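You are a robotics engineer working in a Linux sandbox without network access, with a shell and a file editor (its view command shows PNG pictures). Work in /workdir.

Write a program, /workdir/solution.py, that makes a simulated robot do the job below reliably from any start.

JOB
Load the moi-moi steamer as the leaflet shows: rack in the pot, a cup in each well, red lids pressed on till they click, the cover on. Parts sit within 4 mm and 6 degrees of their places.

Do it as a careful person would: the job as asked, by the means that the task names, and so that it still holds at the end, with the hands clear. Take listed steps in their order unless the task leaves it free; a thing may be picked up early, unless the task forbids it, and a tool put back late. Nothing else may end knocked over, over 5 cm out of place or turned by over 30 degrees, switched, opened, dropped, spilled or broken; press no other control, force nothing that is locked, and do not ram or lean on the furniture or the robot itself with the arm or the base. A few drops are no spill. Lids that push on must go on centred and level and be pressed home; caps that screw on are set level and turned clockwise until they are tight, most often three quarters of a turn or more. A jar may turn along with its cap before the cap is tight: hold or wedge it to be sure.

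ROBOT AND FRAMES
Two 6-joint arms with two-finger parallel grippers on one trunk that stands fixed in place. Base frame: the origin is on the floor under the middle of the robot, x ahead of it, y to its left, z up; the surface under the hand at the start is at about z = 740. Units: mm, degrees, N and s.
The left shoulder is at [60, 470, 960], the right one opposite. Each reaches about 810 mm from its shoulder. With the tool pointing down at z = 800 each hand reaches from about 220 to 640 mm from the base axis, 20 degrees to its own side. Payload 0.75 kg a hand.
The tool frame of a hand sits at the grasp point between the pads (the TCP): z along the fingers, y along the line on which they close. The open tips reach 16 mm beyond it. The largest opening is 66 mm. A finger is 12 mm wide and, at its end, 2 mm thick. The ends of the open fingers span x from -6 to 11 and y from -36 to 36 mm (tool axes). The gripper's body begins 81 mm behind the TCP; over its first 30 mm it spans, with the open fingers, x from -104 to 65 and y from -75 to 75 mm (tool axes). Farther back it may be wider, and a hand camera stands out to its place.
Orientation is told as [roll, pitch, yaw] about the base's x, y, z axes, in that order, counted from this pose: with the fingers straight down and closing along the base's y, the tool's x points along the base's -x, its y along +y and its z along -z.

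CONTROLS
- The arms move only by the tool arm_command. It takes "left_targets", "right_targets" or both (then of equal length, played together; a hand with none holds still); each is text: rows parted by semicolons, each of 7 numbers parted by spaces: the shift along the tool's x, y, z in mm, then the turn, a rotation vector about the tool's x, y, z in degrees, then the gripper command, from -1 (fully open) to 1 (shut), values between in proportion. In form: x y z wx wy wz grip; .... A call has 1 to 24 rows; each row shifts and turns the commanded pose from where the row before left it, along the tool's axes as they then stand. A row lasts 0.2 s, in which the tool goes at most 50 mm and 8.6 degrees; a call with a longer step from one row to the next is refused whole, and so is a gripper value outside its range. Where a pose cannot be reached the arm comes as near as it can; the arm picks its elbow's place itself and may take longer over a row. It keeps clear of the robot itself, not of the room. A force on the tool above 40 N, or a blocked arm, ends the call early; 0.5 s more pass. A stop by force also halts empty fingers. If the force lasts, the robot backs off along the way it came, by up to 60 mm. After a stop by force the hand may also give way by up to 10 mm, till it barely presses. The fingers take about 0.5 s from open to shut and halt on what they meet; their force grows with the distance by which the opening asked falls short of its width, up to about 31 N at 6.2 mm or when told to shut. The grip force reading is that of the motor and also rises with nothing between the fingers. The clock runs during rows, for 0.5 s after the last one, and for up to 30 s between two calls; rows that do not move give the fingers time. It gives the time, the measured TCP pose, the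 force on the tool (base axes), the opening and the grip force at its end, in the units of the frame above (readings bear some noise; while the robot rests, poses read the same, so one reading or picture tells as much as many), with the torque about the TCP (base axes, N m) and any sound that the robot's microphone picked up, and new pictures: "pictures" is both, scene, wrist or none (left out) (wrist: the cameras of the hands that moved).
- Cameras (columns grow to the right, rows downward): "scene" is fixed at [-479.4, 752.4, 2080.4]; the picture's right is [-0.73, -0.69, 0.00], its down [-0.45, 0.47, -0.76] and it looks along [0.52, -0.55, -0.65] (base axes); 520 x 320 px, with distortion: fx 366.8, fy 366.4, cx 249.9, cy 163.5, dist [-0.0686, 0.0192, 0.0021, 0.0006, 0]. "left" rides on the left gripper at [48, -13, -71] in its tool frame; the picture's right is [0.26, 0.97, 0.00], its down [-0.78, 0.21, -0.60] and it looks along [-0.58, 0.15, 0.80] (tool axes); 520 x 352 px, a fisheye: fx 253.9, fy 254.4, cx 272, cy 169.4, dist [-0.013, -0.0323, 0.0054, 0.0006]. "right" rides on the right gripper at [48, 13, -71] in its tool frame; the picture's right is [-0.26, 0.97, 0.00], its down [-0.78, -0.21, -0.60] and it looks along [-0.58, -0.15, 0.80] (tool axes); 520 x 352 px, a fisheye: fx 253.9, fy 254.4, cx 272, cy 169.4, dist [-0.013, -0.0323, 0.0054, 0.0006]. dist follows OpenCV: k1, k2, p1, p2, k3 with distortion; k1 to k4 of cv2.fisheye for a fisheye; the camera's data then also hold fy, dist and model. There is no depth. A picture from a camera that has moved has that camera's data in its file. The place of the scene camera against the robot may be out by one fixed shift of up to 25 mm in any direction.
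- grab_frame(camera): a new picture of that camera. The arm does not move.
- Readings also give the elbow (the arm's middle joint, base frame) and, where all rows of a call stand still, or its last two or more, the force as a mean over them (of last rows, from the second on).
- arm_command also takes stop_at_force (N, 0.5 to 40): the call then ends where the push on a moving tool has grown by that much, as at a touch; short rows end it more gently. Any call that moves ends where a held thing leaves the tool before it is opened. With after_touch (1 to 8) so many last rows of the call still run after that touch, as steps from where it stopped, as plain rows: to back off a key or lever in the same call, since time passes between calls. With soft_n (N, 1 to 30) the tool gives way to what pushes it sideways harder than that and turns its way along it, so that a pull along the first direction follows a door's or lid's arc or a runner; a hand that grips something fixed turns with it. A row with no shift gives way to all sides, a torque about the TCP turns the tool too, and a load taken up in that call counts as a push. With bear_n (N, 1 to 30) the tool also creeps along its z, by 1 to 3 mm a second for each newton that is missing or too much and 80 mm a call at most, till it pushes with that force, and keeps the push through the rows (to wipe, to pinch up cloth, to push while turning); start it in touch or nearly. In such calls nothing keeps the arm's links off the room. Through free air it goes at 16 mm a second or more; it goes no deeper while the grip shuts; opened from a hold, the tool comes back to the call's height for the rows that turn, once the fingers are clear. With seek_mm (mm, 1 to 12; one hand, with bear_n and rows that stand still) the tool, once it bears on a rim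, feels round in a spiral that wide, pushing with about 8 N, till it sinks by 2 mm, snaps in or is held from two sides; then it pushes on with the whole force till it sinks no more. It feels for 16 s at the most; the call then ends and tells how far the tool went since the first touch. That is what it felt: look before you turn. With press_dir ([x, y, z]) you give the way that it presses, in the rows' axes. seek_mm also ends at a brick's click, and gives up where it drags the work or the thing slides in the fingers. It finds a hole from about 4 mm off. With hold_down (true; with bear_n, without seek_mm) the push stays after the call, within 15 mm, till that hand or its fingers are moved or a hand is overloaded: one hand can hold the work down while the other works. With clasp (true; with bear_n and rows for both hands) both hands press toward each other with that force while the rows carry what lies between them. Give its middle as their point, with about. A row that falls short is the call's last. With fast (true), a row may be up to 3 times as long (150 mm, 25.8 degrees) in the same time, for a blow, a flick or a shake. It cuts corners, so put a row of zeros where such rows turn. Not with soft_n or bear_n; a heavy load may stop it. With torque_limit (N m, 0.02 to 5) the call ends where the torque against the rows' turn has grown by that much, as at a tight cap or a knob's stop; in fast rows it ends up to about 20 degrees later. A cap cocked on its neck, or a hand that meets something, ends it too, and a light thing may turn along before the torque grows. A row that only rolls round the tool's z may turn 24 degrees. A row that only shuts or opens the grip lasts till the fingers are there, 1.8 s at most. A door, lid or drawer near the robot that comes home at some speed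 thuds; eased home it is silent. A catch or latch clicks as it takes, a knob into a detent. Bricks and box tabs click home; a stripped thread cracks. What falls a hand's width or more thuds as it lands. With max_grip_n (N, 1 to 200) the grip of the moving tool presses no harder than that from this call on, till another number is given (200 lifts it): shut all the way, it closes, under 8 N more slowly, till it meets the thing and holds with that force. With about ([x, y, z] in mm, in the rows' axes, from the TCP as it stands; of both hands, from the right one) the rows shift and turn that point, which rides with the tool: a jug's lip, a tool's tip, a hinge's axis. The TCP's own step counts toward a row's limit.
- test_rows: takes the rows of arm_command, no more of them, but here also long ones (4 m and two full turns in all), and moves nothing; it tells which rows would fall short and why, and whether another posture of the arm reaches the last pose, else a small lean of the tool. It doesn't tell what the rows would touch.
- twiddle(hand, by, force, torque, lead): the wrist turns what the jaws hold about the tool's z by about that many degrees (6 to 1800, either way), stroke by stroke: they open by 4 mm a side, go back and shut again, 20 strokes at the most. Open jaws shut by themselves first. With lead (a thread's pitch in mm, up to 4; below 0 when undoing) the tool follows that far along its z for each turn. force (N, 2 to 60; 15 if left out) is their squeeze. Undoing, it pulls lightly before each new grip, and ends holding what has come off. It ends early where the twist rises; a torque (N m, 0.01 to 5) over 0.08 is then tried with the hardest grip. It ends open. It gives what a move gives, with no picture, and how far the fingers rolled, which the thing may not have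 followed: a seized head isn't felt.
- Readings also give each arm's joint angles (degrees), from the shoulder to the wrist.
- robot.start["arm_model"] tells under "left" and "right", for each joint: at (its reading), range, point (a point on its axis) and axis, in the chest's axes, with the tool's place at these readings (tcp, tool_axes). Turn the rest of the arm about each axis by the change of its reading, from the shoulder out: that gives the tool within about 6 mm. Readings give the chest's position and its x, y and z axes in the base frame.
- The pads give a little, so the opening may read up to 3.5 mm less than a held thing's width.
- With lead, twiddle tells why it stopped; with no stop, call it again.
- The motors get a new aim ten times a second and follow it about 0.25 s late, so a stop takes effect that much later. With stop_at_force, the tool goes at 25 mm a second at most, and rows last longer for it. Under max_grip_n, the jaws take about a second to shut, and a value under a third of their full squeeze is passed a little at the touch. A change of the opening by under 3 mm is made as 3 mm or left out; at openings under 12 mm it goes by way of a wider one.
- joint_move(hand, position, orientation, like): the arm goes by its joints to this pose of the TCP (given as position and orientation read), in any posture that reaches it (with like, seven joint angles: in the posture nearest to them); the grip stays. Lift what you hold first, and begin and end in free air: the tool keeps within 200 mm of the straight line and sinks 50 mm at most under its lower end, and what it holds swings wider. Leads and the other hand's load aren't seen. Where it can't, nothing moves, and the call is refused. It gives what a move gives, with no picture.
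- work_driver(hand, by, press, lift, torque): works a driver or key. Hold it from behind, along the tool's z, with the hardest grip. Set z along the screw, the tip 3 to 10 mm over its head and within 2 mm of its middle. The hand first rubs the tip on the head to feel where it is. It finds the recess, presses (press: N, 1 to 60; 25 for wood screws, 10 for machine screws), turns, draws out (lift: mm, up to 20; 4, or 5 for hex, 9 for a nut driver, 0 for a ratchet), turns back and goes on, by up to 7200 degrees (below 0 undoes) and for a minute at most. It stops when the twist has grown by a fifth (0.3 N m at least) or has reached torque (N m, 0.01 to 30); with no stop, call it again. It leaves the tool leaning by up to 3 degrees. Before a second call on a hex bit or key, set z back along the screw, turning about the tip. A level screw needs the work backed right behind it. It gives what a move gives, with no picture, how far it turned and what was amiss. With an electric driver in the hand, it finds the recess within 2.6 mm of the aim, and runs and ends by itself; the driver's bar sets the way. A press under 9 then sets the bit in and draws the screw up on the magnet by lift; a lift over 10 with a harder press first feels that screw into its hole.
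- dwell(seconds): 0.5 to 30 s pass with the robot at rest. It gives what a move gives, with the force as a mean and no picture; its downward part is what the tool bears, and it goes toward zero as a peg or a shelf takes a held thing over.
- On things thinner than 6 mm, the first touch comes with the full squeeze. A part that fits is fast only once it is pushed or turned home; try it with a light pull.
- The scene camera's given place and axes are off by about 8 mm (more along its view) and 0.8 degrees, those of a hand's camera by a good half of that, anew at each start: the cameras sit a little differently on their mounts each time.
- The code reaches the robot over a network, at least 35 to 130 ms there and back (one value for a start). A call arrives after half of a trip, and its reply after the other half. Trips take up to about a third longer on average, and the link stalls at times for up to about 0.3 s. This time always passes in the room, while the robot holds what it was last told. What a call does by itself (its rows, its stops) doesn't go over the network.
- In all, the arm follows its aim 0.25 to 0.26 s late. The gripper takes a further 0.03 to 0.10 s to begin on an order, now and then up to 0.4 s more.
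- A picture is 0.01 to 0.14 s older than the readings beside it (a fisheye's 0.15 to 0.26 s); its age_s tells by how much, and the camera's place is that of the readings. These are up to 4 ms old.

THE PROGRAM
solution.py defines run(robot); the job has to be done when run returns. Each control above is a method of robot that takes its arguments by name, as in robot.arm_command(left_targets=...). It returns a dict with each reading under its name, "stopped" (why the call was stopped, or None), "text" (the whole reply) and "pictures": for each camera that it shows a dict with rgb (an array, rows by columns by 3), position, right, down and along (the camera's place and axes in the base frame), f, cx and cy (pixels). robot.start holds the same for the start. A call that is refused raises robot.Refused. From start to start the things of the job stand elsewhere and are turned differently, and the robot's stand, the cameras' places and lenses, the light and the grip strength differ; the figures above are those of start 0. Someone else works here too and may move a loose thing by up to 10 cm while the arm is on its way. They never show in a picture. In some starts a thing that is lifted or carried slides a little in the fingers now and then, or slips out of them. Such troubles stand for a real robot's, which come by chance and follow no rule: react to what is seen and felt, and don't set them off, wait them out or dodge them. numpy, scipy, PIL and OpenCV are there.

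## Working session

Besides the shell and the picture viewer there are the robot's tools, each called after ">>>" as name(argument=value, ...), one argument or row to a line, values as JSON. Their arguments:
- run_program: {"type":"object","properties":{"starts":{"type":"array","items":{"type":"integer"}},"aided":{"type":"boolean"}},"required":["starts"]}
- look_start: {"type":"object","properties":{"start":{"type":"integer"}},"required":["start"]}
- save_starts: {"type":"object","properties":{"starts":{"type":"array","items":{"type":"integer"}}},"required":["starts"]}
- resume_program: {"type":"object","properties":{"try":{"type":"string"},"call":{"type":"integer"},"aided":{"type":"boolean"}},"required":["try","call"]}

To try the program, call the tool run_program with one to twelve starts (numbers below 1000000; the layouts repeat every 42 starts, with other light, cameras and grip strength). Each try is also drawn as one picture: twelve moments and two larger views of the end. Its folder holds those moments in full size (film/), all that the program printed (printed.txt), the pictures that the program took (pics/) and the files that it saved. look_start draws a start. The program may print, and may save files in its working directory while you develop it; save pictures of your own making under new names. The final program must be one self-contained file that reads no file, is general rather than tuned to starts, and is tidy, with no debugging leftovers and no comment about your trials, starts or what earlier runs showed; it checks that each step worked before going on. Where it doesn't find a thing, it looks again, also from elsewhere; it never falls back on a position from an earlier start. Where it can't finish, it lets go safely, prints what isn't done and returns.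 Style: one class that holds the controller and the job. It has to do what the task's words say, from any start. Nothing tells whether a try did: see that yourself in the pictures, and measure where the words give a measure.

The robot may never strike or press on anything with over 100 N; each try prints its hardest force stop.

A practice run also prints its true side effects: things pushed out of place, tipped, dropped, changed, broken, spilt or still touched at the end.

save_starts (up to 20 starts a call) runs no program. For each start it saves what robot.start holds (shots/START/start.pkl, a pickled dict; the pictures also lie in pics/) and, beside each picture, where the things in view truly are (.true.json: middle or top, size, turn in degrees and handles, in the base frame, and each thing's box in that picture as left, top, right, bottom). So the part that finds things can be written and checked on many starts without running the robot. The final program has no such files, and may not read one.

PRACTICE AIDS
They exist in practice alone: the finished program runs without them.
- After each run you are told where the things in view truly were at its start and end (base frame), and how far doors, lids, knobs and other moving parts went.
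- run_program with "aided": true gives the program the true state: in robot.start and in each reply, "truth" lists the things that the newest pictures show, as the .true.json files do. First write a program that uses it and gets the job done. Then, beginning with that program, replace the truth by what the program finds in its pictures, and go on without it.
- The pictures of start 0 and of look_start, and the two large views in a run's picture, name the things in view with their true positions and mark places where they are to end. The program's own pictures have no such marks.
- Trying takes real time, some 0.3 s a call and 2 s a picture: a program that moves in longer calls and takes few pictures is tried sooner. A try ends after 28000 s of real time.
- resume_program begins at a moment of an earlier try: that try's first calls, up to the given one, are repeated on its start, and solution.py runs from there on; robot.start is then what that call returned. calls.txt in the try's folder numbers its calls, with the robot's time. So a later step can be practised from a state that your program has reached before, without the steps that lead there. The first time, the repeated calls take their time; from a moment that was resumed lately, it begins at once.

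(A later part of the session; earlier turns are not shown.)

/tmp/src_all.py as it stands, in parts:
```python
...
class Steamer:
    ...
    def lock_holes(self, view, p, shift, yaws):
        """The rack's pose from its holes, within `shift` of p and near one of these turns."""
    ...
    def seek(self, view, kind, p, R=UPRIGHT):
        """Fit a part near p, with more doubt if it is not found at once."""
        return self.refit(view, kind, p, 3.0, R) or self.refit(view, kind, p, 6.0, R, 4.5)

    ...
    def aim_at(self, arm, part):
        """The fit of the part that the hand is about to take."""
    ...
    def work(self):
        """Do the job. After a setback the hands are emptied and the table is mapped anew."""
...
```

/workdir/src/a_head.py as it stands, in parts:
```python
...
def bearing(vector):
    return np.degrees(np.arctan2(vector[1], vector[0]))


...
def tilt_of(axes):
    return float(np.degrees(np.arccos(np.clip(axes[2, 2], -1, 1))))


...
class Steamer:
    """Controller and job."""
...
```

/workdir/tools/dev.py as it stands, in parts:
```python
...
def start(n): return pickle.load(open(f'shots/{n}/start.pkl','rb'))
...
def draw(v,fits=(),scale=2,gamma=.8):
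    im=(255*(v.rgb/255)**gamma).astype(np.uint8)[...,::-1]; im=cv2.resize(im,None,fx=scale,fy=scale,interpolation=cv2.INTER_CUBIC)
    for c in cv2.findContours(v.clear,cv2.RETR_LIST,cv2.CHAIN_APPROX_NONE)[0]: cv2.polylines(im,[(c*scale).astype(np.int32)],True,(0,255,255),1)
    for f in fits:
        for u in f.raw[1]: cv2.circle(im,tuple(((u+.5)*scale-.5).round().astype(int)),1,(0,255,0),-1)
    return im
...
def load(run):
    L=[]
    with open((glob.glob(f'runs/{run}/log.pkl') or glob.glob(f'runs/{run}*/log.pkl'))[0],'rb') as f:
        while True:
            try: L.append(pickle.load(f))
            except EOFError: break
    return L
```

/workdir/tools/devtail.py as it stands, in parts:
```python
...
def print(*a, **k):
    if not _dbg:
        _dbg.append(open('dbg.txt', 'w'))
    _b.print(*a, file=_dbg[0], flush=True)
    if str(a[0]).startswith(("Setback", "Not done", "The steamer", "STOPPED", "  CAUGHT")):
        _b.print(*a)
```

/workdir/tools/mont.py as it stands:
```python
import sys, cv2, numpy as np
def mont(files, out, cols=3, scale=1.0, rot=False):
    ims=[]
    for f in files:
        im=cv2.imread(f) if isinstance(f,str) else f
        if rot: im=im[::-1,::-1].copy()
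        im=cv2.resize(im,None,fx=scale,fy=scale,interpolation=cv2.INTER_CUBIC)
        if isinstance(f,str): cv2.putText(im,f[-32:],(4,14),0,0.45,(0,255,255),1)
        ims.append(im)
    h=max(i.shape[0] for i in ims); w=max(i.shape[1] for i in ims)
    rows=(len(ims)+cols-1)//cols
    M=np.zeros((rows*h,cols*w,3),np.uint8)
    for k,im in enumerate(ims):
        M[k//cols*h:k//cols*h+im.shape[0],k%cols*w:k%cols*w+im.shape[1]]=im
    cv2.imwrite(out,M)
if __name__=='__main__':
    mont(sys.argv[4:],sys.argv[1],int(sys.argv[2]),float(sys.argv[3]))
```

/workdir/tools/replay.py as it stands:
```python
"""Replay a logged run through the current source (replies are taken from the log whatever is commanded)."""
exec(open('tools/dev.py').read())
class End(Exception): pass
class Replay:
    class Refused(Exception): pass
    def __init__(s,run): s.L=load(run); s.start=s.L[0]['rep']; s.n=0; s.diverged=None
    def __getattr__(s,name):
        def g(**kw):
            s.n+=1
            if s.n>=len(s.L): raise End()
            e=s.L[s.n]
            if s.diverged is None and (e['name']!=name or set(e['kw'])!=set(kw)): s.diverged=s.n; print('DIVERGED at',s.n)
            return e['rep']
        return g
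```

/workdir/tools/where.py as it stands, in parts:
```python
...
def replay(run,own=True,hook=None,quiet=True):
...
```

```bash
cd /workdir && grep -v "miss \[\|drag \[\|press \|bear" runs/039_start125/dbg.txt | cut -c1-200 | sed -n 1,60p; echo ------; grep -v "drag \[\|press \|bear" runs/039_start83/dbg.txt | grep -n -B14 "CAUGHT" | cut -c1-140 | head -90
```

```text
survey cover(655,-205) rack(796,391) pot(601,81) lid(381,20) cup(599,456) cup(552,353) cup(337,302) cup(276,148) cup(464,270) lid(450,-213) lid(403,-87) lid(575,-400) lid(448,-347)
aside lid [380.56  19.51 751.98] [ 332. -212.  752.] right 15 60.0 40.0
  aim [-0.26  0.24 -0.41] 0.9 0.2 6
  aim [-0.12  0.3  -0.4 ] 0.99 0.3 2
  grip [-0.17 -0.63 -0.72] 54.2 32.1
  load [-0.41 -0.35  0.26] [-0.34 -0.05  0.  ] 0.78 1.0 54.2
  load [-0.21 -0.09  0.28] [-0.33  0.4   0.  ] 0.62 1.0 54.2
  load [-0.03 -0.02 -0.05] [-0.15 -0.23 -0.  ] 0.67 1.0 54.2
  seen [0. 0. 0.] []
   down [ 1.83  1.16 -0.53] [ 1.5 -1.4 12.6]
  noted [ 0.93  1.64 -0.11] 1.0 0.2
aside cup [275.35 147.66 789.98] [280. 204. 790.] left 15 -60.0 -50.0
  aim [-0.19  0.19  0.44] 0.94 0.2 8
  aim [-0.14  0.31  0.3 ] 0.94 0.2 6
  grip [-0.78  0.34 -0.47] 53.2 31.8
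  load [ 0.27 -0.08  0.12] [ 0.3 -0.2  0. ] 0.87 1.0 53.2
  load [ 0.08  0.02 -0.19] [0.04 0.02 0.  ] 0.87 1.0 53.2
  load [ 0.09 -0.02 -0.17] [-0.02 -0.02  0.  ] 0.87 1.0 53.2
  seen [0. 0. 0.] []
   down [ 2.28 -1.33  0.28] [ 1.2 -0.9  2.7]
  noted [-0.18 -0.31  0.04] 0.94 0.1
aside lid [402.9  -86.6  751.91] [ 336. -324.  752.] right 15 50.0 10.0
  aim [ 0.16  0.19 -0.  ] 0.89 0.2 3
  aim [-0.13  0.01 -0.33] 0.99 0.3 1
  grip [-0.94 -1.61 -1.12] 54.7 31.5
  load [-0.08  0.02  0.56] [-0.27 -0.29 -0.  ] 0.78 1.0 54.7
  load [-0.23  0.03  0.23] [-0.46  0.15 -0.  ] 0.67 0.98 54.7
  load [-0.   -0.05 -0.07] [ 0.39  0.1  -0.  ] 0.61 1.0 54.7
  seen [0. 0. 0.] []
   down [-2.98 -1.77  0.01] [-3.8  0.9 16.8]
  noted [ 0.49  4.07 -0.23] 0.93 0.2
drag left [600.77  80.88 840.01] [325.   0. 740.] [251.39 -21.59 805.01] 14.999999999999972 0.0
  aim [0.15 0.34 0.48] 0.44 0.4 5
pot [330.32 -15.52 840.  ] -3.0 [] 
aside rack [796.23 390.86 755.95] [496. 616. 756.] left 48 -10.0 80.0
Setback: a rack is not where it was
survey cover(655,-205) rack(796,390) pot(331,-15) cup(598,456) cup(552,353) cup(337,301) cup(464,270) cup(282,202) lid(448,-347) lid(335,-210) lid(576,-400) lid(450,-213) lid(334,-322)
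pot [330.74 -15.05 839.98] -3.5 [] 
aside rack [795.78 390.5  755.97] [500. 616. 756.] left 48 -10.0 80.0
Setback: a rack is not where it was
survey cover(655,-205) rack(796,391) pot(331,-16) cup(599,456) cup(552,354) cup(464,270) cup(282,202) cup(338,302) lid(575,-400) lid(448,-347) lid(334,-210) lid(334,-322) lid(450,-212)
pot [330.66 -15.24 840.  ] -2.0 [] 
  fallen [] []
aside rack [796.04 391.18 755.97] [496. 616. 756.] left 48 -10.0 80.0
Setback: a rack is not where it was
survey cover(655,-205) rack(796,391) pot(331,-15) cup(599,457) cup(551,353) cup(338,302) cup(282,202) cup(464,270) lid(448,-347) lid(334,-322) lid(335,-210) lid(575,-400) lid(451,-213)
pot [330.65 -15.18 839.99] -3.0 [] 
aside rack [795.74 391.17 755.99] [496. 616. 756.] left 48 -10.0 80.0
  aim [0.67 0.25 0.26] 0.12 0.2 1
  aim [0.66 0.42 0.68] 0.23 0.4 1
  grip [0.45 0.16 1.66] 19.3 31.7
  load [1.8  0.1  1.96] [ 0.03 -1.03  0.1 ] 0.34 0.92 19.3
  load [ 0.02 -0.42 -0.24] [-0.16  0.1   0.14] 0.32 0.94 19.3
  load [-0.17 -0.2   0.12] [-0.03 -0.08 -0.12] 0.33 0.92 19.3
  seen [0. 0. 0.] []
   down [-0.66 -0.72 -1.92] [-0.7  0.   8. ]
  noted [ 1.1  -2.24  0.2 ] 0.32 0.4
fetch rack [496.77 610.66 755.97] [330.65 -15.18 760.79] left 15 20.0 -60.0
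  aim [-0.25  2.74 -1.89] 0.55 0.5 2
  aim [ 0.33  1.45 -1.69] 0.56 0.5 2
------
134-      miss [ 0.84  0.46 22.79] [ 1.4 -0.2  2.1]
135-      miss [-1.29  0.15 15.2 ] [-0.4  1.   1.9]
136-      miss [-1.83  1.15  4.07] [-4.4  8.1  0.9]
137-      miss [-1.8   1.1  -0.26] [-6.9 10.2  0.6]
138-    again
139-      miss [ 2.72 -1.91 29.63] [-0.4 -1.5  2.1]
140-      miss [-1.94  1.54 15.15] [-0.4  1.2 -1. ]
141-      miss [-2.07  2.11 11.35] [-6.1 10.1  0.7]
142-      miss [-0.88 -0.08  5.69] [-5.5 10.4  0.7]
143-      miss [-0.12 -0.61 -0.64] [-5.7  9.3  0.9]
144-      miss [-0.12 -0.61 14.86] [-5.7  9.3  0.9]
145-      miss [ 1.22 -2.81 12.1 ] [-1.2 -0.9  2. ]
146-      miss [ 1.57 -2.97 10.99] [ 2.7 -3.5  9.2]
147-   down [ 3.55 -3.14 13.75] [-1.3 -0.1  3.4]
148:  CAUGHT
--
220-      miss [-0.09 -0.11  6.31] [ 0.6 -1.6  3.6]
221-      miss [-0.34  0.71  0.92] [-0.8 -1.3  4. ]
222-  grip [-0.34  0.71  0.92] 52.6 33.2
223-  load [ 0.32  0.03 -0.08] [-0.19  0.11 -0.  ] 0.88 0.98 52.6
224-  load [ 0.2  -0.22 -5.75] [1.42 0.21 0.01] 0.92 1.0 52.5
225-  load [ 0.12  0.02 -0.2 ] [-0.03 -0.17 -0.  ] 0.92 1.0 52.5
226-  seen [0.1  0.06 0.01] ['pot', 'cup']
227-      miss [ 0.01  1.88 21.77] [-0.6  0.1  0.5]
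228-      miss [-0.24  0.77 14.94] [0.  1.3 1.7]
229-      miss [-0.16 -0.14  7.87] [0.6 0.  1.6]
230-      miss [ 0.13 -0.56  0.96] [ 0.6 -1.1  2.5]
231-      miss [ 0.13 -0.56 16.46] [ 0.6 -1.1  2.5]
232-      miss [ 0.72 -1.57 11.2 ] [ 2.6 -3.7  9. ]
233-   down [ 0.9  -4.06 12.91] [ 0.5 -1.7  1.4]
234:  CAUGHT
--
307-  grip [-0.18 -1.57 -1.14] 52.6 33.1
308-  load [ 0.19 -0.63 -0.7 ] [ 0.5  -0.64 -0.  ] 0.87 1.0 52.6
309-  load [0.04 0.04 0.01] [0.01 0.03 0.  ] 0.87 1.0 52.6
310-  load [0.05 0.01 0.02] [-0.    0.08  0.  ] 0.87 0.98 52.6
311-  seen [-0.94 -0.9   0.03] ['cup']
312-      miss [ 0.62  0.93 29.5 ] [ 1.  -0.2  2. ]
313-      miss [ 1.08  1.53 21.95] [-0.1 -0.3  2.1]
314-      miss [-0.09 -0.78 12.28] [0.7 2.1 1.3]
315-      miss [ 0.26 -0.49  7.23] [-0.7 -2.3  0.7]
316-      miss [0.45 0.56 1.73] [1.8 1.1 1.7]
317-      miss [ 0.45  0.56 17.23] [1.8 1.1 1.7]
318-      miss [ 0.3   0.09 12.02] [-0.1 -0.6  5.1]
319-      miss [ 0.72  1.16 11.88] [1.2 0.3 9.5]
320-   down [ 0.84  2.72 14.32] [ 0.2 -0.6  7. ]
321:  CAUGHT
--
458-  grip [-0.7  -0.68 -1.13] 54.7 33.6
459-  load [ 0.04 -0.24  0.03] [-0.2  0.   0. ] 0.78 1.0 54.7
460-  load [-0.01  0.01 -0.05] [ 0.01 -0.05  0.  ] 0.65 1.0 54.7
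461-  load [-0.34 -0.22  0.65] [-0.87 -0.64  0.01] 0.51 1.0 54.7
462-  seen [-0.24 -0.17  0.32] ['pot', 'rack', 'lid', 'cup']
463-      miss [ 5.37 -0.94 30.53] [0.3 1.9 3. ]
464-      miss [-0.88 -1.39 21.42] [-2.2 -3.   1.8]
465-      miss [-1.04 -1.27 11.89] [-3.5 -6.2  1.9]
466-      miss [-0.62 -0.26  5.11] [-1.2 -3.2  2.1]
467-      miss [-0.33  0.33  0.62] [-4.  -5.4  1.4]
468-      miss [-0.33  0.33 12.12] [-4.  -5.4  1.4]
469-      miss [0.38 1.68 8.46] [-0.7 -2.   2.7]
470-      miss [1.25 3.16 4.94] [2.2 4.7 7.8]
471-   down [1.08 4.35 6.45] [2.1 4.  6.4]
472:  CAUGHT
```

```bash
cd /workdir && cat > tools/t65.py <<'E'
exec(open('tools/replay.py').read())
import io,contextlib
ims=[]
for run in sys.argv[1:]:
    r=Replay(run); s=Steamer(r); out=[]
    look=s.look; aim_at=s.aim_at; st={}
    def look2(arm):
        st['v']=look(arm); return st['v']
    def aim2(arm,part):
        try: return aim_at(arm,part)
        finally:
            if part.kind=='rack':
                v=st['v']; h=s.lock_holes(v,part.p,8,np.arange(0,60,1.5)); f=s.seek(v,'rack',part.p)
                out.append((r.n,round(tilt_of(-v.tool.R)),h and (round(h.share,2),round(h.agree,2),(h.p-part.p).round(1),round(bearing(h.R[:,0]))), f and (round(f.share,2),round(f.agree,2),(f.p-part.p).round(1))))
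                ims.append(draw(v,scale=1))
                if not part.seat and tilt_of(-v.tool.R)<30: raise End()
    s.look,s.aim_at=look2,aim2
    with contextlib.redirect_stdout(io.StringIO()):
        try: s.work()
        except End: pass
    print(run); [print('  ',o) for o in out]
cv2.imwrite('/tmp/rk.png',np.vstack([np.hstack(ims[i:i+2]) for i in (0,3)]))
E
python3 tools/t65.py 039_start125 039_start41 039_start83 039_start167 039_start40 039_start82 036_start222
```

```text
039_start125
   (181, 47, (np.float64(0.1), np.float64(1.0), array([ 0.3, -0.3,  0.5]), 31), (np.float64(0.35), np.float64(1.0), array([-0.5, -0.3,  0. ])))
   (202, 47, (np.float64(0.11), np.float64(1.0), array([0.9, 0.4, 0.9]), 31), (np.float64(0.33), np.float64(0.96), array([0.3, 0.2, 0.3])))
   (223, 47, (np.float64(0.11), np.float64(1.0), array([0.9, 0.3, 0.7]), 31), (np.float64(0.35), np.float64(0.96), array([0.1, 0. , 0.2])))
   (244, 47, (np.float64(0.12), np.float64(0.97), array([0.7, 0.3, 0.3]), 31), (np.float64(0.36), np.float64(0.96), array([-0.4, -0.3, -0.1])))
   (245, 48, (np.float64(0.23), np.float64(0.97), array([0.7, 0.4, 0.7]), 31), (np.float64(0.31), np.float64(1.0), array([-0. ,  0.3, -0.4])))
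   (267, 16, (np.float64(0.55), np.float64(1.0), array([-0.2,  2.7, -1.9]), 1), (np.float64(0.6), np.float64(1.0), array([-0.8,  2.3, -2.2])))
039_start41
   (188, 47, (np.float64(0.16), np.float64(0.98), array([ 1.2, -1.2,  2.8]), 31), (np.float64(0.36), np.float64(0.93), array([ 2. , -0.9,  2.2])))
   (189, 48, (np.float64(0.24), np.float64(0.97), array([-0.1, -1. ,  2.9]), 31), (np.float64(0.32), np.float64(1.0), array([ 0.4, -0.5,  1.9])))
   (212, 15, (np.float64(0.5), np.float64(1.0), array([-0.9, -0.9, -1. ]), 2), (np.float64(0.6), np.float64(1.0), array([-0.8, -1.1, -1.7])))
039_start83
   (185, 47, (np.float64(0.14), np.float64(0.95), array([1.2, 0.3, 0.7]), 31), (np.float64(0.36), np.float64(0.93), array([ 0.3, -0.2,  0.2])))
   (186, 48, (np.float64(0.24), np.float64(1.0), array([1. , 0.3, 0.6]), 31), (np.float64(0.32), np.float64(1.0), array([ 0.4,  0.1, -0.3])))
   (210, 16, (np.float64(0.54), np.float64(0.99), array([-0.8,  2.4, -1.9]), 1), (np.float64(0.61), np.float64(1.0), array([-1.1,  1.9, -2.5])))
039_start167
   (188, 47, (np.float64(0.14), np.float64(1.0), array([ 0.6, -1.2,  0.6]), 31), (np.float64(0.35), np.float64(0.93), array([-0. , -1.3,  0.2])))
   (189, 48, (np.float64(0.24), np.float64(0.97), array([ 0. , -0. ,  0.9]), 31), (np.float64(0.31), np.float64(0.96), array([-0.1, -0.2, -0.1])))
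   (211, 16, (np.float64(0.53), np.float64(0.98), array([ 0. ,  2.6, -1.9]), 1), (np.float64(0.61), np.float64(1.0), array([-0.2,  2.2, -2.6])))
039_start40
   (340, 37, (np.float64(0.23), np.float64(1.0), array([ 2.4,  0.4, -3.1]), 16), (np.float64(0.44), np.float64(0.94), array([ 0.1, -1.5, -2.6])))
   (341, 38, (np.float64(0.3), np.float64(0.99), array([ 2.2,  0.7, -3.1]), 16), (np.float64(0.42), np.float64(0.91), array([ 0.7,  0.2, -3.9])))
   (365, 15, (np.float64(0.47), np.float64(0.99), array([ 1.8,  2. , -3. ]), 6), (np.float64(0.6), np.float64(1.0), array([ 1.3,  1.3, -3.5])))
039_start82
   (364, 37, (np.float64(0.27), np.float64(1.0), array([ 3. ,  1.8, -2.9]), 16), (np.float64(0.46), np.float64(0.94), array([ 1. ,  0.3, -2.9])))
   (365, 38, (np.float64(0.3), np.float64(1.0), array([ 2.9,  1.7, -2.5]), 16), (np.float64(0.4), np.float64(0.91), array([ 1.4,  0.9, -3.2])))
   (388, 15, (np.float64(0.48), np.float64(1.0), array([ 2.4,  2.9, -3.2]), 6), (np.float64(0.6), np.float64(1.0), array([ 0.4,  1.6, -2.7])))Traceback (most recent call last):
  File "/workdir/tools/t65.py", line 19, in <module>
    try: s.work()
         ~~~~~~^^
  File "/tmp/src_all.py", line 1632, in work
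    self.advance()
    ~~~~~~~~~~~~^^
  File "/tmp/src_all.py", line 1616, in advance
    self.bring_pot()
    ~~~~~~~~~~~~~~^^
  File "/tmp/src_all.py", line 1487, in bring_pot
    self.set_aside(part, way)
    ~~~~~~~~~~~~~~^^^^^^^^^^^
  File "/tmp/src_all.py", line 1398, in set_aside
    self.pick(plan.arm, part, aim(plan.take, plan.lean))
    ~~~~~~~~~^^^^^^^^^^^^^^^^^^^^^^^^^^^^^^^^^^^^^^^^^^^
  File "/tmp/src_all.py", line 1283, in pick
    arm.load = self.grasp(arm, part, R)
               ~~~~~~~~~~^^^^^^^^^^^^^^
  File "/tmp/src_all.py", line 1266, in grasp
    fit = self.aim_at(arm, part)
  File "/workdir/tools/t65.py", line 10, in aim2
    try: return aim_at(arm,part)
                ~~~~~~^^^^^^^^^^
  File "/tmp/src_all.py", line 1253, in aim_at
    view = self.look(arm)
  File "/workdir/tools/t65.py", line 8, in look2
    st['v']=look(arm); return st['v']
            ~~~~^^^^^
  File "/tmp/src_all.py", line 1158, in look
    view = self.fresh_view(arm)
  File "/tmp/src_all.py", line 821, in fresh_view
    picture = self.reply["pictures"][arm.hand]
              ~~~~~~~~~~~~~~~~~~~~~~^^^^^^^^^^
KeyError: 'right'
```

View /tmp/rk.png

```text
The path /tmp/rk.png does not exist. Please provide a valid path.
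```

```bash
cd /workdir && cat tools/edit.py | head -20; grep -n "def aim_at" -A28 src/j_hand.py; python3 - <<'E'
import glob,os,json
for run in ('037_start40','037_start2044'):
    out=[]
    for f in sorted(glob.glob(f'/workdir/runs/{run}/pics/*.json')):
        b=os.path.basename(f)
        if 'scene' in b or 'true' in b: continue
        p=json.load(open(f))['position']
        out.append((int(b.split('_')[0]),b.split('_')[1][0],[round(x) for x in p]))
    out.sort()
    idx=[i for i,o in enumerate(out) if o[2][2]>1100 and o[1]=='l' and i>20]
    i=idx[0]; print(run); [print('  ',o) for o in out[i-8:i+2]]
E
```

```text
def sub(f,a,b,n=1):
    s=open('/workdir/src/'+f).read(); assert s.count(a)>=1,(f,a); s=s.replace(a,b) if n==0 else s.replace(a,b,n); open('/workdir/src/'+f,'w').write(s)
def between(f,a,b,new):
    s=open('/workdir/src/'+f).read(); i=s.index(a); j=s.index(b,i) if b else len(s); open('/workdir/src/'+f,'w').write(s[:i]+new+s[j:])
4:    def aim_at(self, arm, part):
5-        """The fit of the part that the hand is about to take."""
6-        view = self.look(arm)
7-        fit = (self.fit_rack(view, part.p, part.yaw) if part.kind == "rack"
8-               else self.seek(view, part.kind, part.p, turn(2, part.yaw or 0.0)))
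9-        if not fit:
10-            raise Setback(f"a {part.kind} is not where it was")
11-        print("  aim", fit.p - part.p, round(fit.share, 2), round(tilt_of(fit.R), 1), len(view.shot.sightings))  # dbg
12-        return fit
13-
14-    def grasp(self, arm, part, R, shift=0.0, tolerance=2.0):
15-        """Shut the fingers on a part, with the tool's axes at R. A shift draws the part aside by that much."""
16-        kind = part.kind
17-        self.tries.append((part.p, R))
18-        self.travel(arm, self.grip_place(kind, part.p, R) + 75 * UP, R, picture=True)
19-        fit = self.aim_at(arm, part)
20-        if self.move(arm, self.grip_place(kind, fit.p, R) + 30 * UP, R, step=20.0, picture=True):
21-            raise Setback("the hand met something")
22-        fit = self.aim_at(arm, part)
23-        if not self.line_up(arm, self.grip_point(kind), self.held_at(kind, fit.p + shift), tolerance):
24-            raise Setback("the hand met something")
25-        tool = self.tool_pose(arm)
26-        width = self.set_opening(arm, 0.0)
27-        print("  grip", tool.p + tool.R @ self.grip_point(kind) - self.held_at(kind, fit.p), width, self.reply[arm.hand + "_gripper_force"])  # dbg
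28-        if abs(width - PARTS[kind].width) > 6:
29-            self.set_opening(arm, WIDEST)
30-            raise Setback(f"the fingers missed a {kind}")
31-        return Record(kind=kind, p=(fit.p - tool.p) @ tool.R * [1, 0, 1], R=tool.R.T @ turn(2, bearing(fit.R[:, 0])),
32-                      home=part.p, yaw=bearing(R[:, 1]) - 90)
037_start40
   (59, 'l', [277, 232, 923])
   (60, 'l', [279, 231, 877])
   (67, 'l', [278, 231, 878])
   (71, 'l', [245, 272, 909])
   (72, 'l', [246, 270, 881])
   (86, 'l', [248, 271, 909])
   (151, 'r', [252, -210, 892])
   (152, 'r', [248, -208, 845])
   (164, 'l', [272, 316, 1140])
   (165, 'l', [450, 338, 1117])
037_start2044
   (407, 'r', [334, -302, 888])
   (408, 'r', [335, -305, 845])
   (416, 'r', [333, -302, 843])
   (418, 'r', [326, -25, 953])
   (419, 'r', [331, -24, 917])
   (435, 'r', [325, -26, 930])
   (438, 'r', [279, -404, 888])
   (439, 'r', [281, -404, 840])
   (451, 'l', [274, 322, 1132])
   (452, 'l', [448, 337, 1112])
```

```bash
cd /workdir && python3 - <<'E'
import cv2,numpy as np,glob
rows=[]
for run,ns in (('037_start40',('151_right','152_right')),('037_start2044',('438_right','439_right'))):
    rows.append(np.hstack([cv2.imread(f'runs/{run}/pics/{n}.png') for n in ns]))
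cv2.imwrite('/tmp/met.png',np.vstack(rows))
E
sed -n 148,166p runs/037_start40/calls.txt | tr '\n' ';'; echo; sed -n 436,452p runs/037_start2044/calls.txt | tr '\n' ';'; echo; grep -n "aside lid \[ 2[34]" -A22 runs/039_start40/dbg.txt runs/039_start82/dbg.txt | cut -d/ -f3- | cut -c1-120 | head -60
```

```text
148 195.0 s arm_command;149 197.5 s arm_command;150 199.7 s arm_command;151 203.2 s arm_command;152 206.2 s arm_command;153 210.9 s arm_command;154 215.6 s arm_command;155 220.7 s test_rows;156 220.8 s test_rows;157 220.9 s test_rows;158 221.0 s test_rows;159 221.1 s test_rows;160 221.2 s test_rows;161 221.3 s test_rows;162 221.4 s test_rows;163 221.5 s test_rows;164 221.6 s test_rows;165 221.7 s test_rows;166 221.8 s test_rows;
436 741.3 s arm_command;437 742.7 s arm_command;438 744.1 s arm_command;439 746.0 s arm_command;440 747.6 s arm_command;441 749.0 s arm_command;442 750.3 s arm_command;443 751.7 s arm_command;444 753.1 s arm_command;445 754.4 s arm_command;446 755.8 s arm_command;447 757.2 s arm_command;448 758.7 s arm_command;449 760.1 s arm_command;450 761.5 s arm_command;451 762.8 s arm_command;452 764.2 s arm_command;
dbg.txt:59:aside lid [ 242.12 -136.39  752.09] [ 280. -208.  752.] right 15 120.0 50.0
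dbg.txt-60-  aim [-0.26  0.05 -0.17] 0.76 0.2 2
dbg.txt-61-  aim [-0.22 -0.26  0.08] 0.9 0.2 2
dbg.txt-62-      miss [ 1.64  0.48 29.96] [1.6 1.  2.3]
dbg.txt-63-      miss [ 0.39 -0.09 21.89] [0.9 1.7 3.9]
dbg.txt-64-      miss [-0.81 -0.95 15.  ] [1.  1.8 3.4]
dbg.txt-65-      miss [-1.13 -1.74  7.59] [0.7 0.8 3.4]
dbg.txt-66-      miss [-2.18 -3.14 -0.86] [-1.5 -3.4  4.8]
dbg.txt-67-    again
dbg.txt-68-      miss [-1.62  0.56 25.57] [1.6 0.1 2.6]
dbg.txt-69-      miss [-0.01 -1.11 18.15] [-1.7 -1.1  2.3]
dbg.txt-70-      miss [-0.37 -2.27 12.15] [-1.7 -1.2  1.7]
dbg.txt-71-      miss [-2.31 -2.67  4.75] [-3.3 -5.1  3.5]
dbg.txt-72-      miss [-0.32 -0.19 -0.54] [-3.  -4.7  3.2]
dbg.txt-73-  grip [-0.32 -0.19 -0.54] 54.7 32.7
dbg.txt-74-  load [-0.12 -0.04 -0.05] [-0.34  0.42 -0.  ] 0.78 1.0 54.7
dbg.txt-75-  load [ 0.02 -0.01 -0.02] [-0.6  -0.06 -0.  ] 0.72 1.0 54.5
dbg.txt-76-  load [ 0.   -0.03 -0.1 ] [ 0.18 -0.01 -0.  ] 0.78 1.0 54.5
dbg.txt-77-  seen [0. 0. 0.] []
dbg.txt-78-      miss [ 0.63  0.99 26.24] [1.1 1.2 2.1]
dbg.txt-79-      miss [-0.27 -0.42 19.15] [0.6 1.4 2.4]
dbg.txt-80-      miss [-0.49 -0.91 12.51] [-0.4  1.4  2.4]
dbg.txt-81-      miss [-0.64 -1.23  5.77] [-2.1 -0.3  2.1]
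--
dbg.txt:49:aside lid [ 242.39 -136.63  752.09] [ 280. -208.  752.] right 15 120.0 50.0
dbg.txt-50-  aim [-0.11  0.27 -0.06] 0.83 0.1 2
dbg.txt-51-  aim [-0.3   0.22 -0.4 ] 0.92 0.2 2
dbg.txt-52-      miss [-0.43 -0.7  28.72] [ 0.4 -1.   2.8]
dbg.txt-53-      miss [-0.53 -0.47 22.77] [ 0.7 -1.1  1.6]
dbg.txt-54-      miss [-0.34 -0.58 14.37] [-0.2 -1.3  3.3]
dbg.txt-55-      miss [-1.03 -1.71  5.94] [-1.3 -2.1  2.8]
dbg.txt-56-      miss [-0.99 -1.83 -0.17] [-2.9 -4.8  3.1]
dbg.txt-57-    again
dbg.txt-58-      miss [ 0.7   0.04 24.71] [0.1 1.2 2.8]
dbg.txt-59-      miss [ 0.56 -0.37 16.91] [1.  2.1 2.4]
dbg.txt-60-      miss [-0.08 -0.16  8.27] [0.9 1.3 3.1]
dbg.txt-61-      miss [-0.61 -1.   -0.41] [-0.3 -0.2  4.2]
dbg.txt-62-  grip [-0.61 -1.   -0.41] 54.6 33.5
dbg.txt-63-  load [-0.21  0.06  0.33] [0.02 0.13 0.  ] 0.78 1.0 54.6
dbg.txt-64-  load [ 0.03 -0.09 -0.01] [-0.43  0.26  0.  ] 0.72 1.0 54.6
dbg.txt-65-  load [-0.04 -0.06 -0.01] [0.09 0.03 0.  ] 0.78 1.0 54.6
dbg.txt-66-  seen [0. 0. 0.] []
dbg.txt-67-      miss [ 0.78 -0.95 24.91] [-0.1  1.8  3. ]
dbg.txt-68-      miss [ 0.27  0.92 17.65] [2.8 0.3 3.2]
dbg.txt-69-      miss [-0.92  0.09 11.8 ] [1.8 0.9 2.9]
dbg.txt-70-      miss [-1.04  0.12  4.96] [1.1 1.8 2.9]
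dbg.txt-71-      miss [-0.82  0.14 -0.07] [0.1 0.6 2.9]
```

View /tmp/met.png

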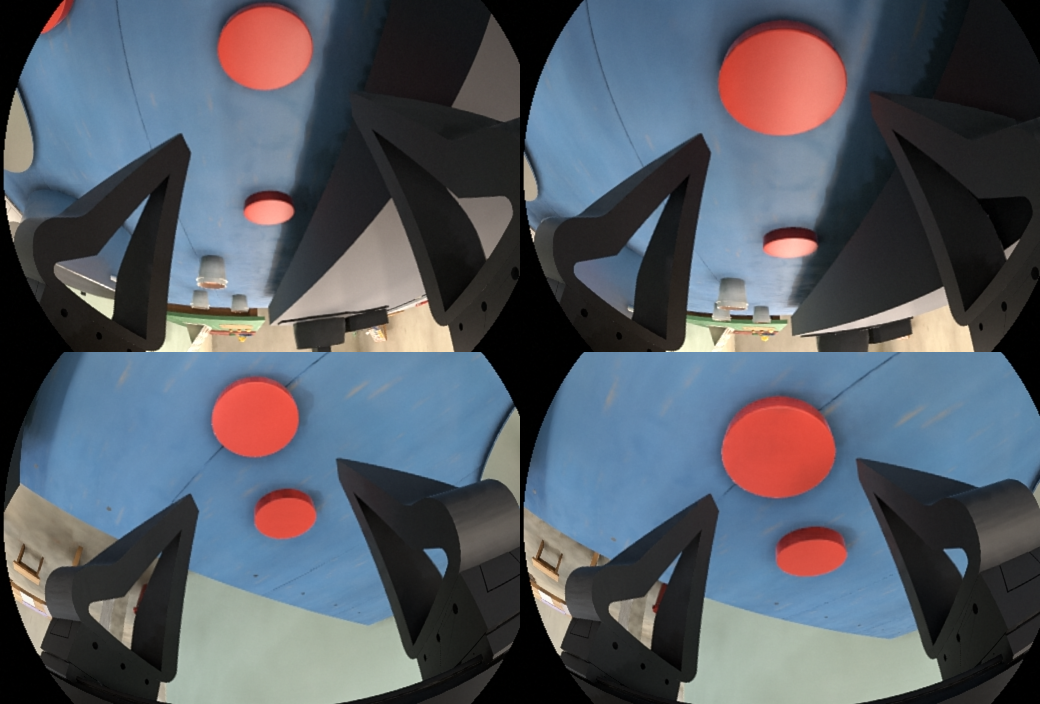

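```bash
cd /workdir && grep -l "hand met something" runs/*/dbg.txt; for f in $(grep -l "hand met something" runs/0[23]*/dbg.txt); do echo == $f; grep -B12 "hand met something" $f | cut -c1-130 | head -30; done | head -90; python3 - <<'E'
import glob,re,numpy as np
# rise of the upward force within each descent that ended in a grip
rises=[];low=[]
for f in glob.glob('/workdir/runs/03[2-9]*/dbg.txt'):
    seq=[]
    for l in open(f):
        m=re.match(r'\s+miss \[(.*?)\] \[(.*?)\]',l)
        if m: seq.append([float(x) for x in m.group(1).split()+m.group(2).split()]); continue
        if seq and (l.startswith('  grip') or 'again' in l):
            s=np.array(seq); rises.append((s[:,5].max()-s[0,5],s[-1,2],len(s),f.split('/')[3],l.strip()[:30]))
        seq=[]
rises.sort(reverse=True); print(len(rises)); [print(r) for r in rises[:14]]
print(np.percentile([r[1] for r in rises],[0,0.5,5,50,95,100]))
E
```

```text
runs/024_start2/dbg.txt
runs/024_start4/dbg.txt
== runs/024_start2/dbg.txt
   press 22 [333.58  71.1  814.12] [-4.  -6.4 19.6]
HEARD snap
   press 25 [333.47  71.07 813.1 ] [ 3.6  5.  28.6]
  noted [ 1.21  1.71 -0.06] 0.68 0.4
fetch lid [ 306.85 -486.71  751.87] [269.1   32.53 815.1 ] right 15 0.0 495.8637390311527
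  aim [ 0.16 -0.15  0.16] 0.86 0.3 2
  aim [0.19 0.53 0.1 ] 0.96 0.5 1
      miss [ 0.14 -1.28 31.02] [ 2.2 -0.2  3. ]
      miss [-0.68  0.4  22.73] [ 0.9 -1.4  3.3]
      miss [ 0.18  2.89 14.83] [ 0.2 -1.2  2.4]
      miss [2.59 3.53 8.18] [ 0.2 -0.7  0.1]
STOPPED out of reach ["right hand out of reach, approached as far as the arm can: row 2 (row 2: the arm can't take that pose from 
Setback: the hand met something
--
      miss [ 2.64  2.89 16.49] [-0.3 -0.6  1.2]
      miss [ 2.66  1.43 12.4 ] [0.1 0.3 0.5]
      miss [0.97 0.99 9.39] [-0.4 -0.6  0.8]
      miss [-0.27 -1.66  4.47] [-0.9 -2.3  1. ]
      miss [-2.23  4.8  -0.95] [-1.8 -1.   2.4]
    again
STOPPED out of reach ["right hand out of reach, approached as far as the arm can: row 1 (row 1: the arm can't take that pose from 
      miss [ 1.3  -0.98 29.45] [-1.8  1.5 -5.5]
      miss [ 4.92  2.59 26.56] [-3.2 -1.5  2.2]
      miss [ 6.05  0.74 21.67] [ 1.3 -0.6  1.1]
      miss [ 1.78  0.61 16.98] [1.  0.1 0.4]
STOPPED out of reach ["right hand out of reach, approached as far as the arm can: row 2 (row 2: the arm can't take that pose from 
Setback: the hand met something
survey lid(307,-483) cover(549,-269) pot(327,7)
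pot [326.94   6.76 839.98] -5.5 [('rack', None), ('lid', 0), ('cup', 0), ('lid', 1), ('cup', 1), ('lid', 2), ('cup', 2), ('lid', 3
fetch lid [ 306.61 -483.07  751.98] [269.34  33.51 814.32] right 15 0.0 495.6252718466859
== runs/024_start4/dbg.txt
  seen [0. 0. 0.] []
      miss [ 0.07  1.45 25.07] [ 1.4 -0.7  1.7]
      miss [-0.71 -1.12 15.78] [-0.7  0.   1.5]
      miss [ 0.05 -2.    6.72] [ 0.1 -1.   2.3]
      miss [1.6  1.22 2.37] [-0.7 -0.6  3.5]
      miss [2.19 0.39 2.65] [2.2 0.3 5.1]
      miss [2.67 0.36 2.42] [1.2 0.7 8.5]
      miss [2.96 0.57 2.18] [ 3.1  1.3 10.3]
      miss [2.69 0.47 2.28] [6.8 1.  8.4]
      miss [2.48 0.37 2.26] [7.  1.7 9.9]
      miss [2.11 0.2  2.19] [ 8.3  1.2 10.1]
      miss [1.89 0.04 2.24] [ 7.5  1.6 12. ]
Setback: the hand met something
781
(np.float64(7.199999999999999), np.float64(-0.68), 4, '036_start217', 'again')
(np.float64(7.199999999999999), np.float64(-1.41), 4, '039_start2044', 'again')
(np.float64(5.5), np.float64(-1.44), 4, '039_start41', 'again')
(np.float64(5.300000000000001), np.float64(-2.95), 9, '032_start1012', 'again')
(np.float64(5.3), np.float64(0.61), 7, '036_start210', 'again')
(np.float64(4.6), np.float64(-1.03), 5, '036_start123', 'again')
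(np.float64(4.5), np.float64(-0.53), 8, '036_start222', 'grip [-0.96 -0.42 -0.53] 19.2 ')
(np.float64(4.4), np.float64(-0.07), 4, '036_start231', 'again')
(np.float64(4.1), np.float64(-1.98), 5, '032_start37', 'grip [-0.63  0.33 -1.98] 53.0 ')
(np.float64(3.9), np.float64(-1.26), 5, '036_start123', 'again')
(np.float64(3.6), np.float64(-0.72), 5, '036_start231', 'grip [ 0.03 -0.71 -0.72] 54.9 ')
(np.float64(3.5999999999999996), np.float64(-0.0), 4, '039_start2044', 'grip [-0.19 -0.45 -0.  ] 54.7 ')
(np.float64(3.5), np.float64(0.16), 5, '032_start8', 'grip [0.3  0.33 0.16] 53.0 33.')
(np.float64(3.4000000000000004), np.float64(-0.4), 5, '036_start217', 'again')
[-4.47  -3.166 -2.02  -0.25   1.14   1.92 ]
```

```bash
cd /workdir && python3 - <<'E'
for run,a,b in (('037_start40',151,164),('037_start2044',438,451)):
    L=[l.split() for l in open(f'runs/{run}/calls.txt') if l.strip()]
    M=[(int(l[0]),float(l[1])) for l in L if l[3]!='test_rows']
    print(run,[(n,M[n-1][0],round(M[n-1][1]-M[n-2][1],1)) for n in range(a-1,b+1)])
E
cat > solution.py <<'E'
def run(robot):
    for k, v in robot.start.items():
        if k.startswith("right") or k in ("stopped", "heard", "time_s"):
            print(k, v)
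    print(robot.start["text"][:600])
    print(robot.grab_frame(camera="right")["text"][:100])
E
```

```text
037_start40 [(150, 362, 1.5), (151, 363, 1.4), (152, 364, 1.4), (153, 365, 1.4), (154, 366, 1.6), (155, 367, 1.0), (156, 368, 1.9), (157, 369, 2.0), (158, 371, 3.8), (159, 372, 1.7), (160, 373, 2.4), (161, 374, 1.4), (162, 375, 1.4), (163, 376, 1.8), (164, 377, 1.6)]
037_start2044 [(437, 466, 1.9), (438, 467, 1.4), (439, 468, 1.4), (440, 469, 1.4), (441, 470, 1.3), (442, 471, 2.0), (443, 472, 1.6), (444, 473, 1.3), (445, 474, 1.4), (446, 475, 1.5), (447, 476, 1.9), (448, 477, 1.6), (449, 478, 1.4), (450, 479, 1.4), (451, 480, 1.3)]
```

```bash
cd /workdir && python3 - <<'E'
exec(open('tools/dev.py').read())
import os
L=load('039_start40')
print([i for i,e in enumerate(L) if e['rep'].get('pictures')][:45])
print(sorted({int(os.path.basename(f).split('_')[0]) for f in glob.glob('runs/039_start40/pics/*.png')})[:45])
print(''.join('T' if e['name']=='test_rows' else '.' for e in L[1:200]))
print(''.join('T' if 'test_rows' in l else '.' for l in open('runs/039_start40/calls.txt'))[:199])
print(sorted({int(os.path.basename(f).split('_')[0]) for f in glob.glob('runs/037_start40/pics/*.png')})[:45])
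print(''.join('T' if 'test_rows' in l else '.' for l in open('runs/037_start40/calls.txt'))[:199])
E
```

```text
[0, 2, 3, 4, 5, 6, 7, 8, 10, 11, 12, 13, 14, 15, 16, 18, 19, 39, 42, 43, 54, 58, 59, 65, 68, 69, 79, 159, 160, 172, 175, 176, 187, 292, 293, 299, 302, 303, 313, 316, 336, 338, 340, 341, 348]
[0, 2, 4, 5, 6, 8, 9, 11, 14, 15, 16, 18, 19, 21, 22, 25, 27, 52, 56, 57, 71, 76, 77, 84, 88, 89, 101, 183, 184, 198, 201, 202, 215, 321, 323, 329, 333, 334, 345, 348, 370, 373, 375, 376, 384]
...............................................................................TTTTTTTTTTTTTTTTTTTT..TTTTTTTTTTTTTTTTTTTTTTTTTTTTTTTTTTTTTTTTTTTTTTTTTTTTTTTT................................TTTTTTTTTT
...............................................................................TTTTTTTTTTTTTTTTTTTT..TTTTTTTTTTTTTTTTTTTTTTTTTTTTTTTTTTTTTTTTTTTTTTTTTTTTTTTT................................TTTTTTTTTT
[0, 2, 4, 5, 6, 8, 9, 11, 14, 15, 16, 18, 19, 21, 22, 25, 27, 34, 38, 39, 53, 59, 60, 67, 71, 72, 86, 151, 152, 164, 165, 166, 167, 169, 170, 171, 174, 175, 176, 178, 179, 180, 182, 293, 294]
..................................................................TTTTTTTTTTTTT..TTTTTTTTTTTTTTTTTTTTTTTTTTTTTTTTTTTTTTTTTTTTTT...........................TTTTTTTTTTTTTTTTTTTTTTTTTTTTTTTTTTTTTTTTTTTTT
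```

```bash
cd /workdir && python3 - <<'E'
for run,a,b in (('037_start40',124,152),('037_start2044',395,450)):
    L=[l.split() for l in open(f'runs/{run}/calls.txt') if l.strip()]
    print(run,' '.join(f"{n}:{float(L[n-1][1])-float(L[n-2][1]):.1f}" for n in range(a,b+1)))
E
```

```text
037_start40 124:0.1 125:0.1 126:0.2 127:0.1 128:3.8 129:1.6 130:2.0 131:1.5 132:1.4 133:1.4 134:1.4 135:1.8 136:1.6 137:1.0 138:1.6 139:4.0 140:2.3 141:2.4 142:2.2 143:3.5 144:3.0 145:4.6 146:4.7 147:3.2 148:2.2 149:2.5 150:2.2 151:3.5 152:3.0
037_start2044 395:1.4 396:1.9 397:1.6 398:1.4 399:1.4 400:1.3 401:1.6 402:1.8 403:2.2 404:2.3 405:2.3 406:3.4 407:3.0 408:4.6 409:4.6 410:3.2 411:2.1 412:2.4 413:2.2 414:3.4 415:3.0 416:4.6 417:4.6 418:4.2 419:4.0 420:3.6 421:3.6 422:3.3 423:1.6 424:1.8 425:1.5 426:1.3 427:1.4 428:1.4 429:1.3 430:1.8 431:1.7 432:4.1 433:1.9 434:1.5 435:1.4 436:1.3 437:1.4 438:1.4 439:1.9 440:1.6 441:1.4 442:1.3 443:1.4 444:1.4 445:1.3 446:1.4 447:1.4 448:1.5 449:1.4 450:1.4
```

>>> resume_program(
  try="037_start40",
  call=134,
)

```text
start 40: the program ran to its end; ended at 157 s after 1 calls; force stops 0; side effects: none; picture: runs/040_start40/film.png
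truly, at the start (base frame, mm): steamer pot middle [534.0, 139.0, 790.0], turned 3.0 degrees; steamer rack middle [767.0, 509.0, 782.0], turned -15.0 degrees; moi-moi cup middle [332.0, 194.0, 765.0], turned 157.0 degrees; moi-moi cup middle [511.0, 392.0, 765.0], turned -22.0 degrees; moi-moi cup middle [265.0, 576.0, 765.0], turned -174.0 degrees; moi-moi cup middle [376.0, 533.0, 765.0], turned -13.0 degrees; moi-moi cup middle [551.0, 540.0, 765.0], turned -58.0 degrees; steamer cover middle [577.0, -128.0, 760.0], turned -92.0 degrees; red cup lid middle [414.0, -28.0, 746.0], turned 178.0 degrees; red cup lid middle [235.0, -140.0, 746.0], turned 13.0 degrees; red cup lid middle [218.0, 43.0, 746.0], turned -5.0 degrees; red cup lid middle [431.0, -353.0, 746.0], turned 66.0 degrees; red cup lid middle [600.0, -405.0, 746.0], turned -97.0 degrees
truly, at the end (base frame, mm): steamer pot middle [534.0, 139.0, 790.0], turned 3.0 degrees; steamer rack middle [767.0, 509.0, 782.0], turned -15.0 degrees; moi-moi cup middle [303.0, 233.0, 765.0], turned 157.0 degrees; moi-moi cup middle [511.0, 392.0, 765.0], turned -22.0 degrees; moi-moi cup middle [265.0, 576.0, 765.0], turned -174.0 degrees; moi-moi cup middle [376.0, 533.0, 765.0], turned -13.0 degrees; moi-moi cup middle [551.0, 540.0, 765.0], turned -58.0 degrees; steamer cover middle [577.0, -128.0, 760.0], turned -92.0 degrees; red cup lid middle [390.0, -204.0, 746.0], turned 167.0 degrees; red cup lid middle [235.0, -140.0, 746.0], turned 13.0 degrees; red cup lid middle [218.0, 43.0, 746.0], turned -5.0 degrees; red cup lid middle [431.0, -353.0, 746.0], turned 66.0 degrees; red cup lid middle [600.0, -405.0, 746.0], turned -97.0 degrees
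stopped None
time_s 156.9
right_position [234.9, -148.7, 759.9]
right_orientation [3.4, -13.1, 108.8]
right_ft_force [-0.5, -1.4, 5.2]
right_moment [-0.19, 0.35, 0.04]
right_grip_width 66.0
right_gripper_force 0.1
right_joint angles [54.6, 25.4, 0.0, 121.5, 25.3, 30.6, -76.2]
right_elbow [166.0, -321.1, 1206.1]
right joints allow a turn about the tool's z of [0.0, 0.0]
time_s: 156.9
left_position: [339.9, 487.1, 1004.6]
left_orientation: [-4.1, -1.5, -0.3]
left_ft_force: [1.6, 0.1, -0.8]
left_moment: [0.0, 0.02, -0.04]
left_grip_width: 66.0
left_gripper_force: 0.0
left_joint angles: [-6.5, -14.3, 0.0, 116.2, 4.4, 77.3, -7.9]
left_elbow: [43.0, 468.1, 1265.2]
right_position: [234.9, -148.7, 759.9]
right_orientation: [3.4, -13.1, 108.8]
right_ft_force: [-0.5, -1.4, 5.2]
right_moment: [-0.19, 0.35, 0.04]
right_grip_width: 66.0
right_gripper_force: 0.1
right_joint angles: [54.6, 25.4, 0.0, 121.5, 25.3, 30.6, -76.2]
right_elbow: [166.0, -321.1, 1206.1]
right join
taken
```

>>> resume_program(
  try="037_start2044",
  call=400,
)

```text
start 2044: the program ran to its end; ended at 647 s after 1 calls; force stops 0; side effects: none; picture: runs/041_start2044/film.png
truly, at the start (base frame, mm): steamer pot middle [556.0, 63.0, 790.0], turned 2.0 degrees; steamer rack middle [593.0, 319.0, 782.0], turned -83.0 degrees; moi-moi cup middle [426.0, 366.0, 765.0], turned 93.0 degrees; moi-moi cup middle [242.0, 180.0, 765.0], turned 158.0 degrees; moi-moi cup middle [345.0, 283.0, 765.0], turned -128.0 degrees; moi-moi cup middle [318.0, 418.0, 765.0], turned -80.0 degrees; moi-moi cup middle [510.0, 515.0, 765.0], turned 37.0 degrees; steamer cover middle [584.0, -198.0, 760.0], turned -93.0 degrees; red cup lid middle [360.0, -117.0, 746.0], turned 174.0 degrees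; red cup lid middle [334.0, -26.0, 746.0], turned -77.0 degrees; red cup lid middle [416.0, -496.0, 746.0], turned 7.0 degrees; red cup lid middle [393.0, -277.0, 746.0], turned 126.0 degrees; red cup lid middle [330.0, -443.0, 746.0], turned -60.0 degrees
truly, at the end (base frame, mm): steamer pot middle [323.0, -11.0, 790.0], turned 3.0 degrees; steamer rack middle [323.0, -12.0, 787.0], turned -142.0 degrees; moi-moi cup middle [383.0, 11.0, 785.0], turned 130.0 degrees; moi-moi cup middle [287.0, -65.0, 785.0], turned 65.0 degrees; moi-moi cup middle [362.0, -63.0, 785.0], turned -149.0 degrees; moi-moi cup middle [320.0, 53.0, 785.0], turned 39.0 degrees; moi-moi cup middle [261.0, 7.0, 785.0], turned -169.0 degrees; steamer cover middle [584.0, -198.0, 760.0], turned -93.0 degrees; red cup lid middle [287.0, -65.0, 808.0], turned 6.0 degrees; red cup lid middle [362.0, -63.0, 808.0], turned 128.0 degrees; red cup lid middle [416.0, -496.0, 746.0], turned 7.0 degrees; red cup lid middle [383.0, 11.0, 808.0], turned 132.0 degrees; red cup lid middle [330.0, -443.0, 746.0], turned -60.0 degrees
stopped None
time_s 647.3
right_position [327.8, -445.6, 758.7]
right_orientation [-3.4, -14.2, -23.9]
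right_ft_force [-8.6, -2.9, 14.0]
right_moment [0.41, -0.05, 0.26]
right_grip_width 65.0
right_gripper_force 0.1
right_joint angles [13.6, 14.9, 0.0, 145.7, -48.3, 15.2, 84.2]
right_elbow [191.0, -437.9, 1235.0]
right joints allow a turn about the tool's z of [90.0, -260.0]
time_s: 647.3
left_position: [333.2, 502.9, 997.7]
left_orientation: [-0.2, 1.1, 0.4]
left_ft_force: [-0.1, 0.0, -0.1]
left_moment: [-0.02, 0.02, 0.01]
left_grip_width: 65.7
left_gripper_force: 0.0
left_joint angles: [-6.9, -13.6, 0.0, 116.7, 0.1, 78.1, -6.5]
left_elbow: [47.1, 468.0, 1266.0]
right_position: [327.8, -445.6, 758.7]
right_orientation: [-3.4, -14.2, -23.9]
right_ft_force: [-8.6, -2.9, 14.0]
right_moment: [0.41, -0.05, 0.26]
right_grip_width: 65.0
right_gripper_force: 0.1
right_joint angles: [13.6, 14.9, 0.0, 145.7, -48.3, 15.2, 84.2]
right_elbow: [191.0, -437.9, 1235.0]
right joi
taken
```

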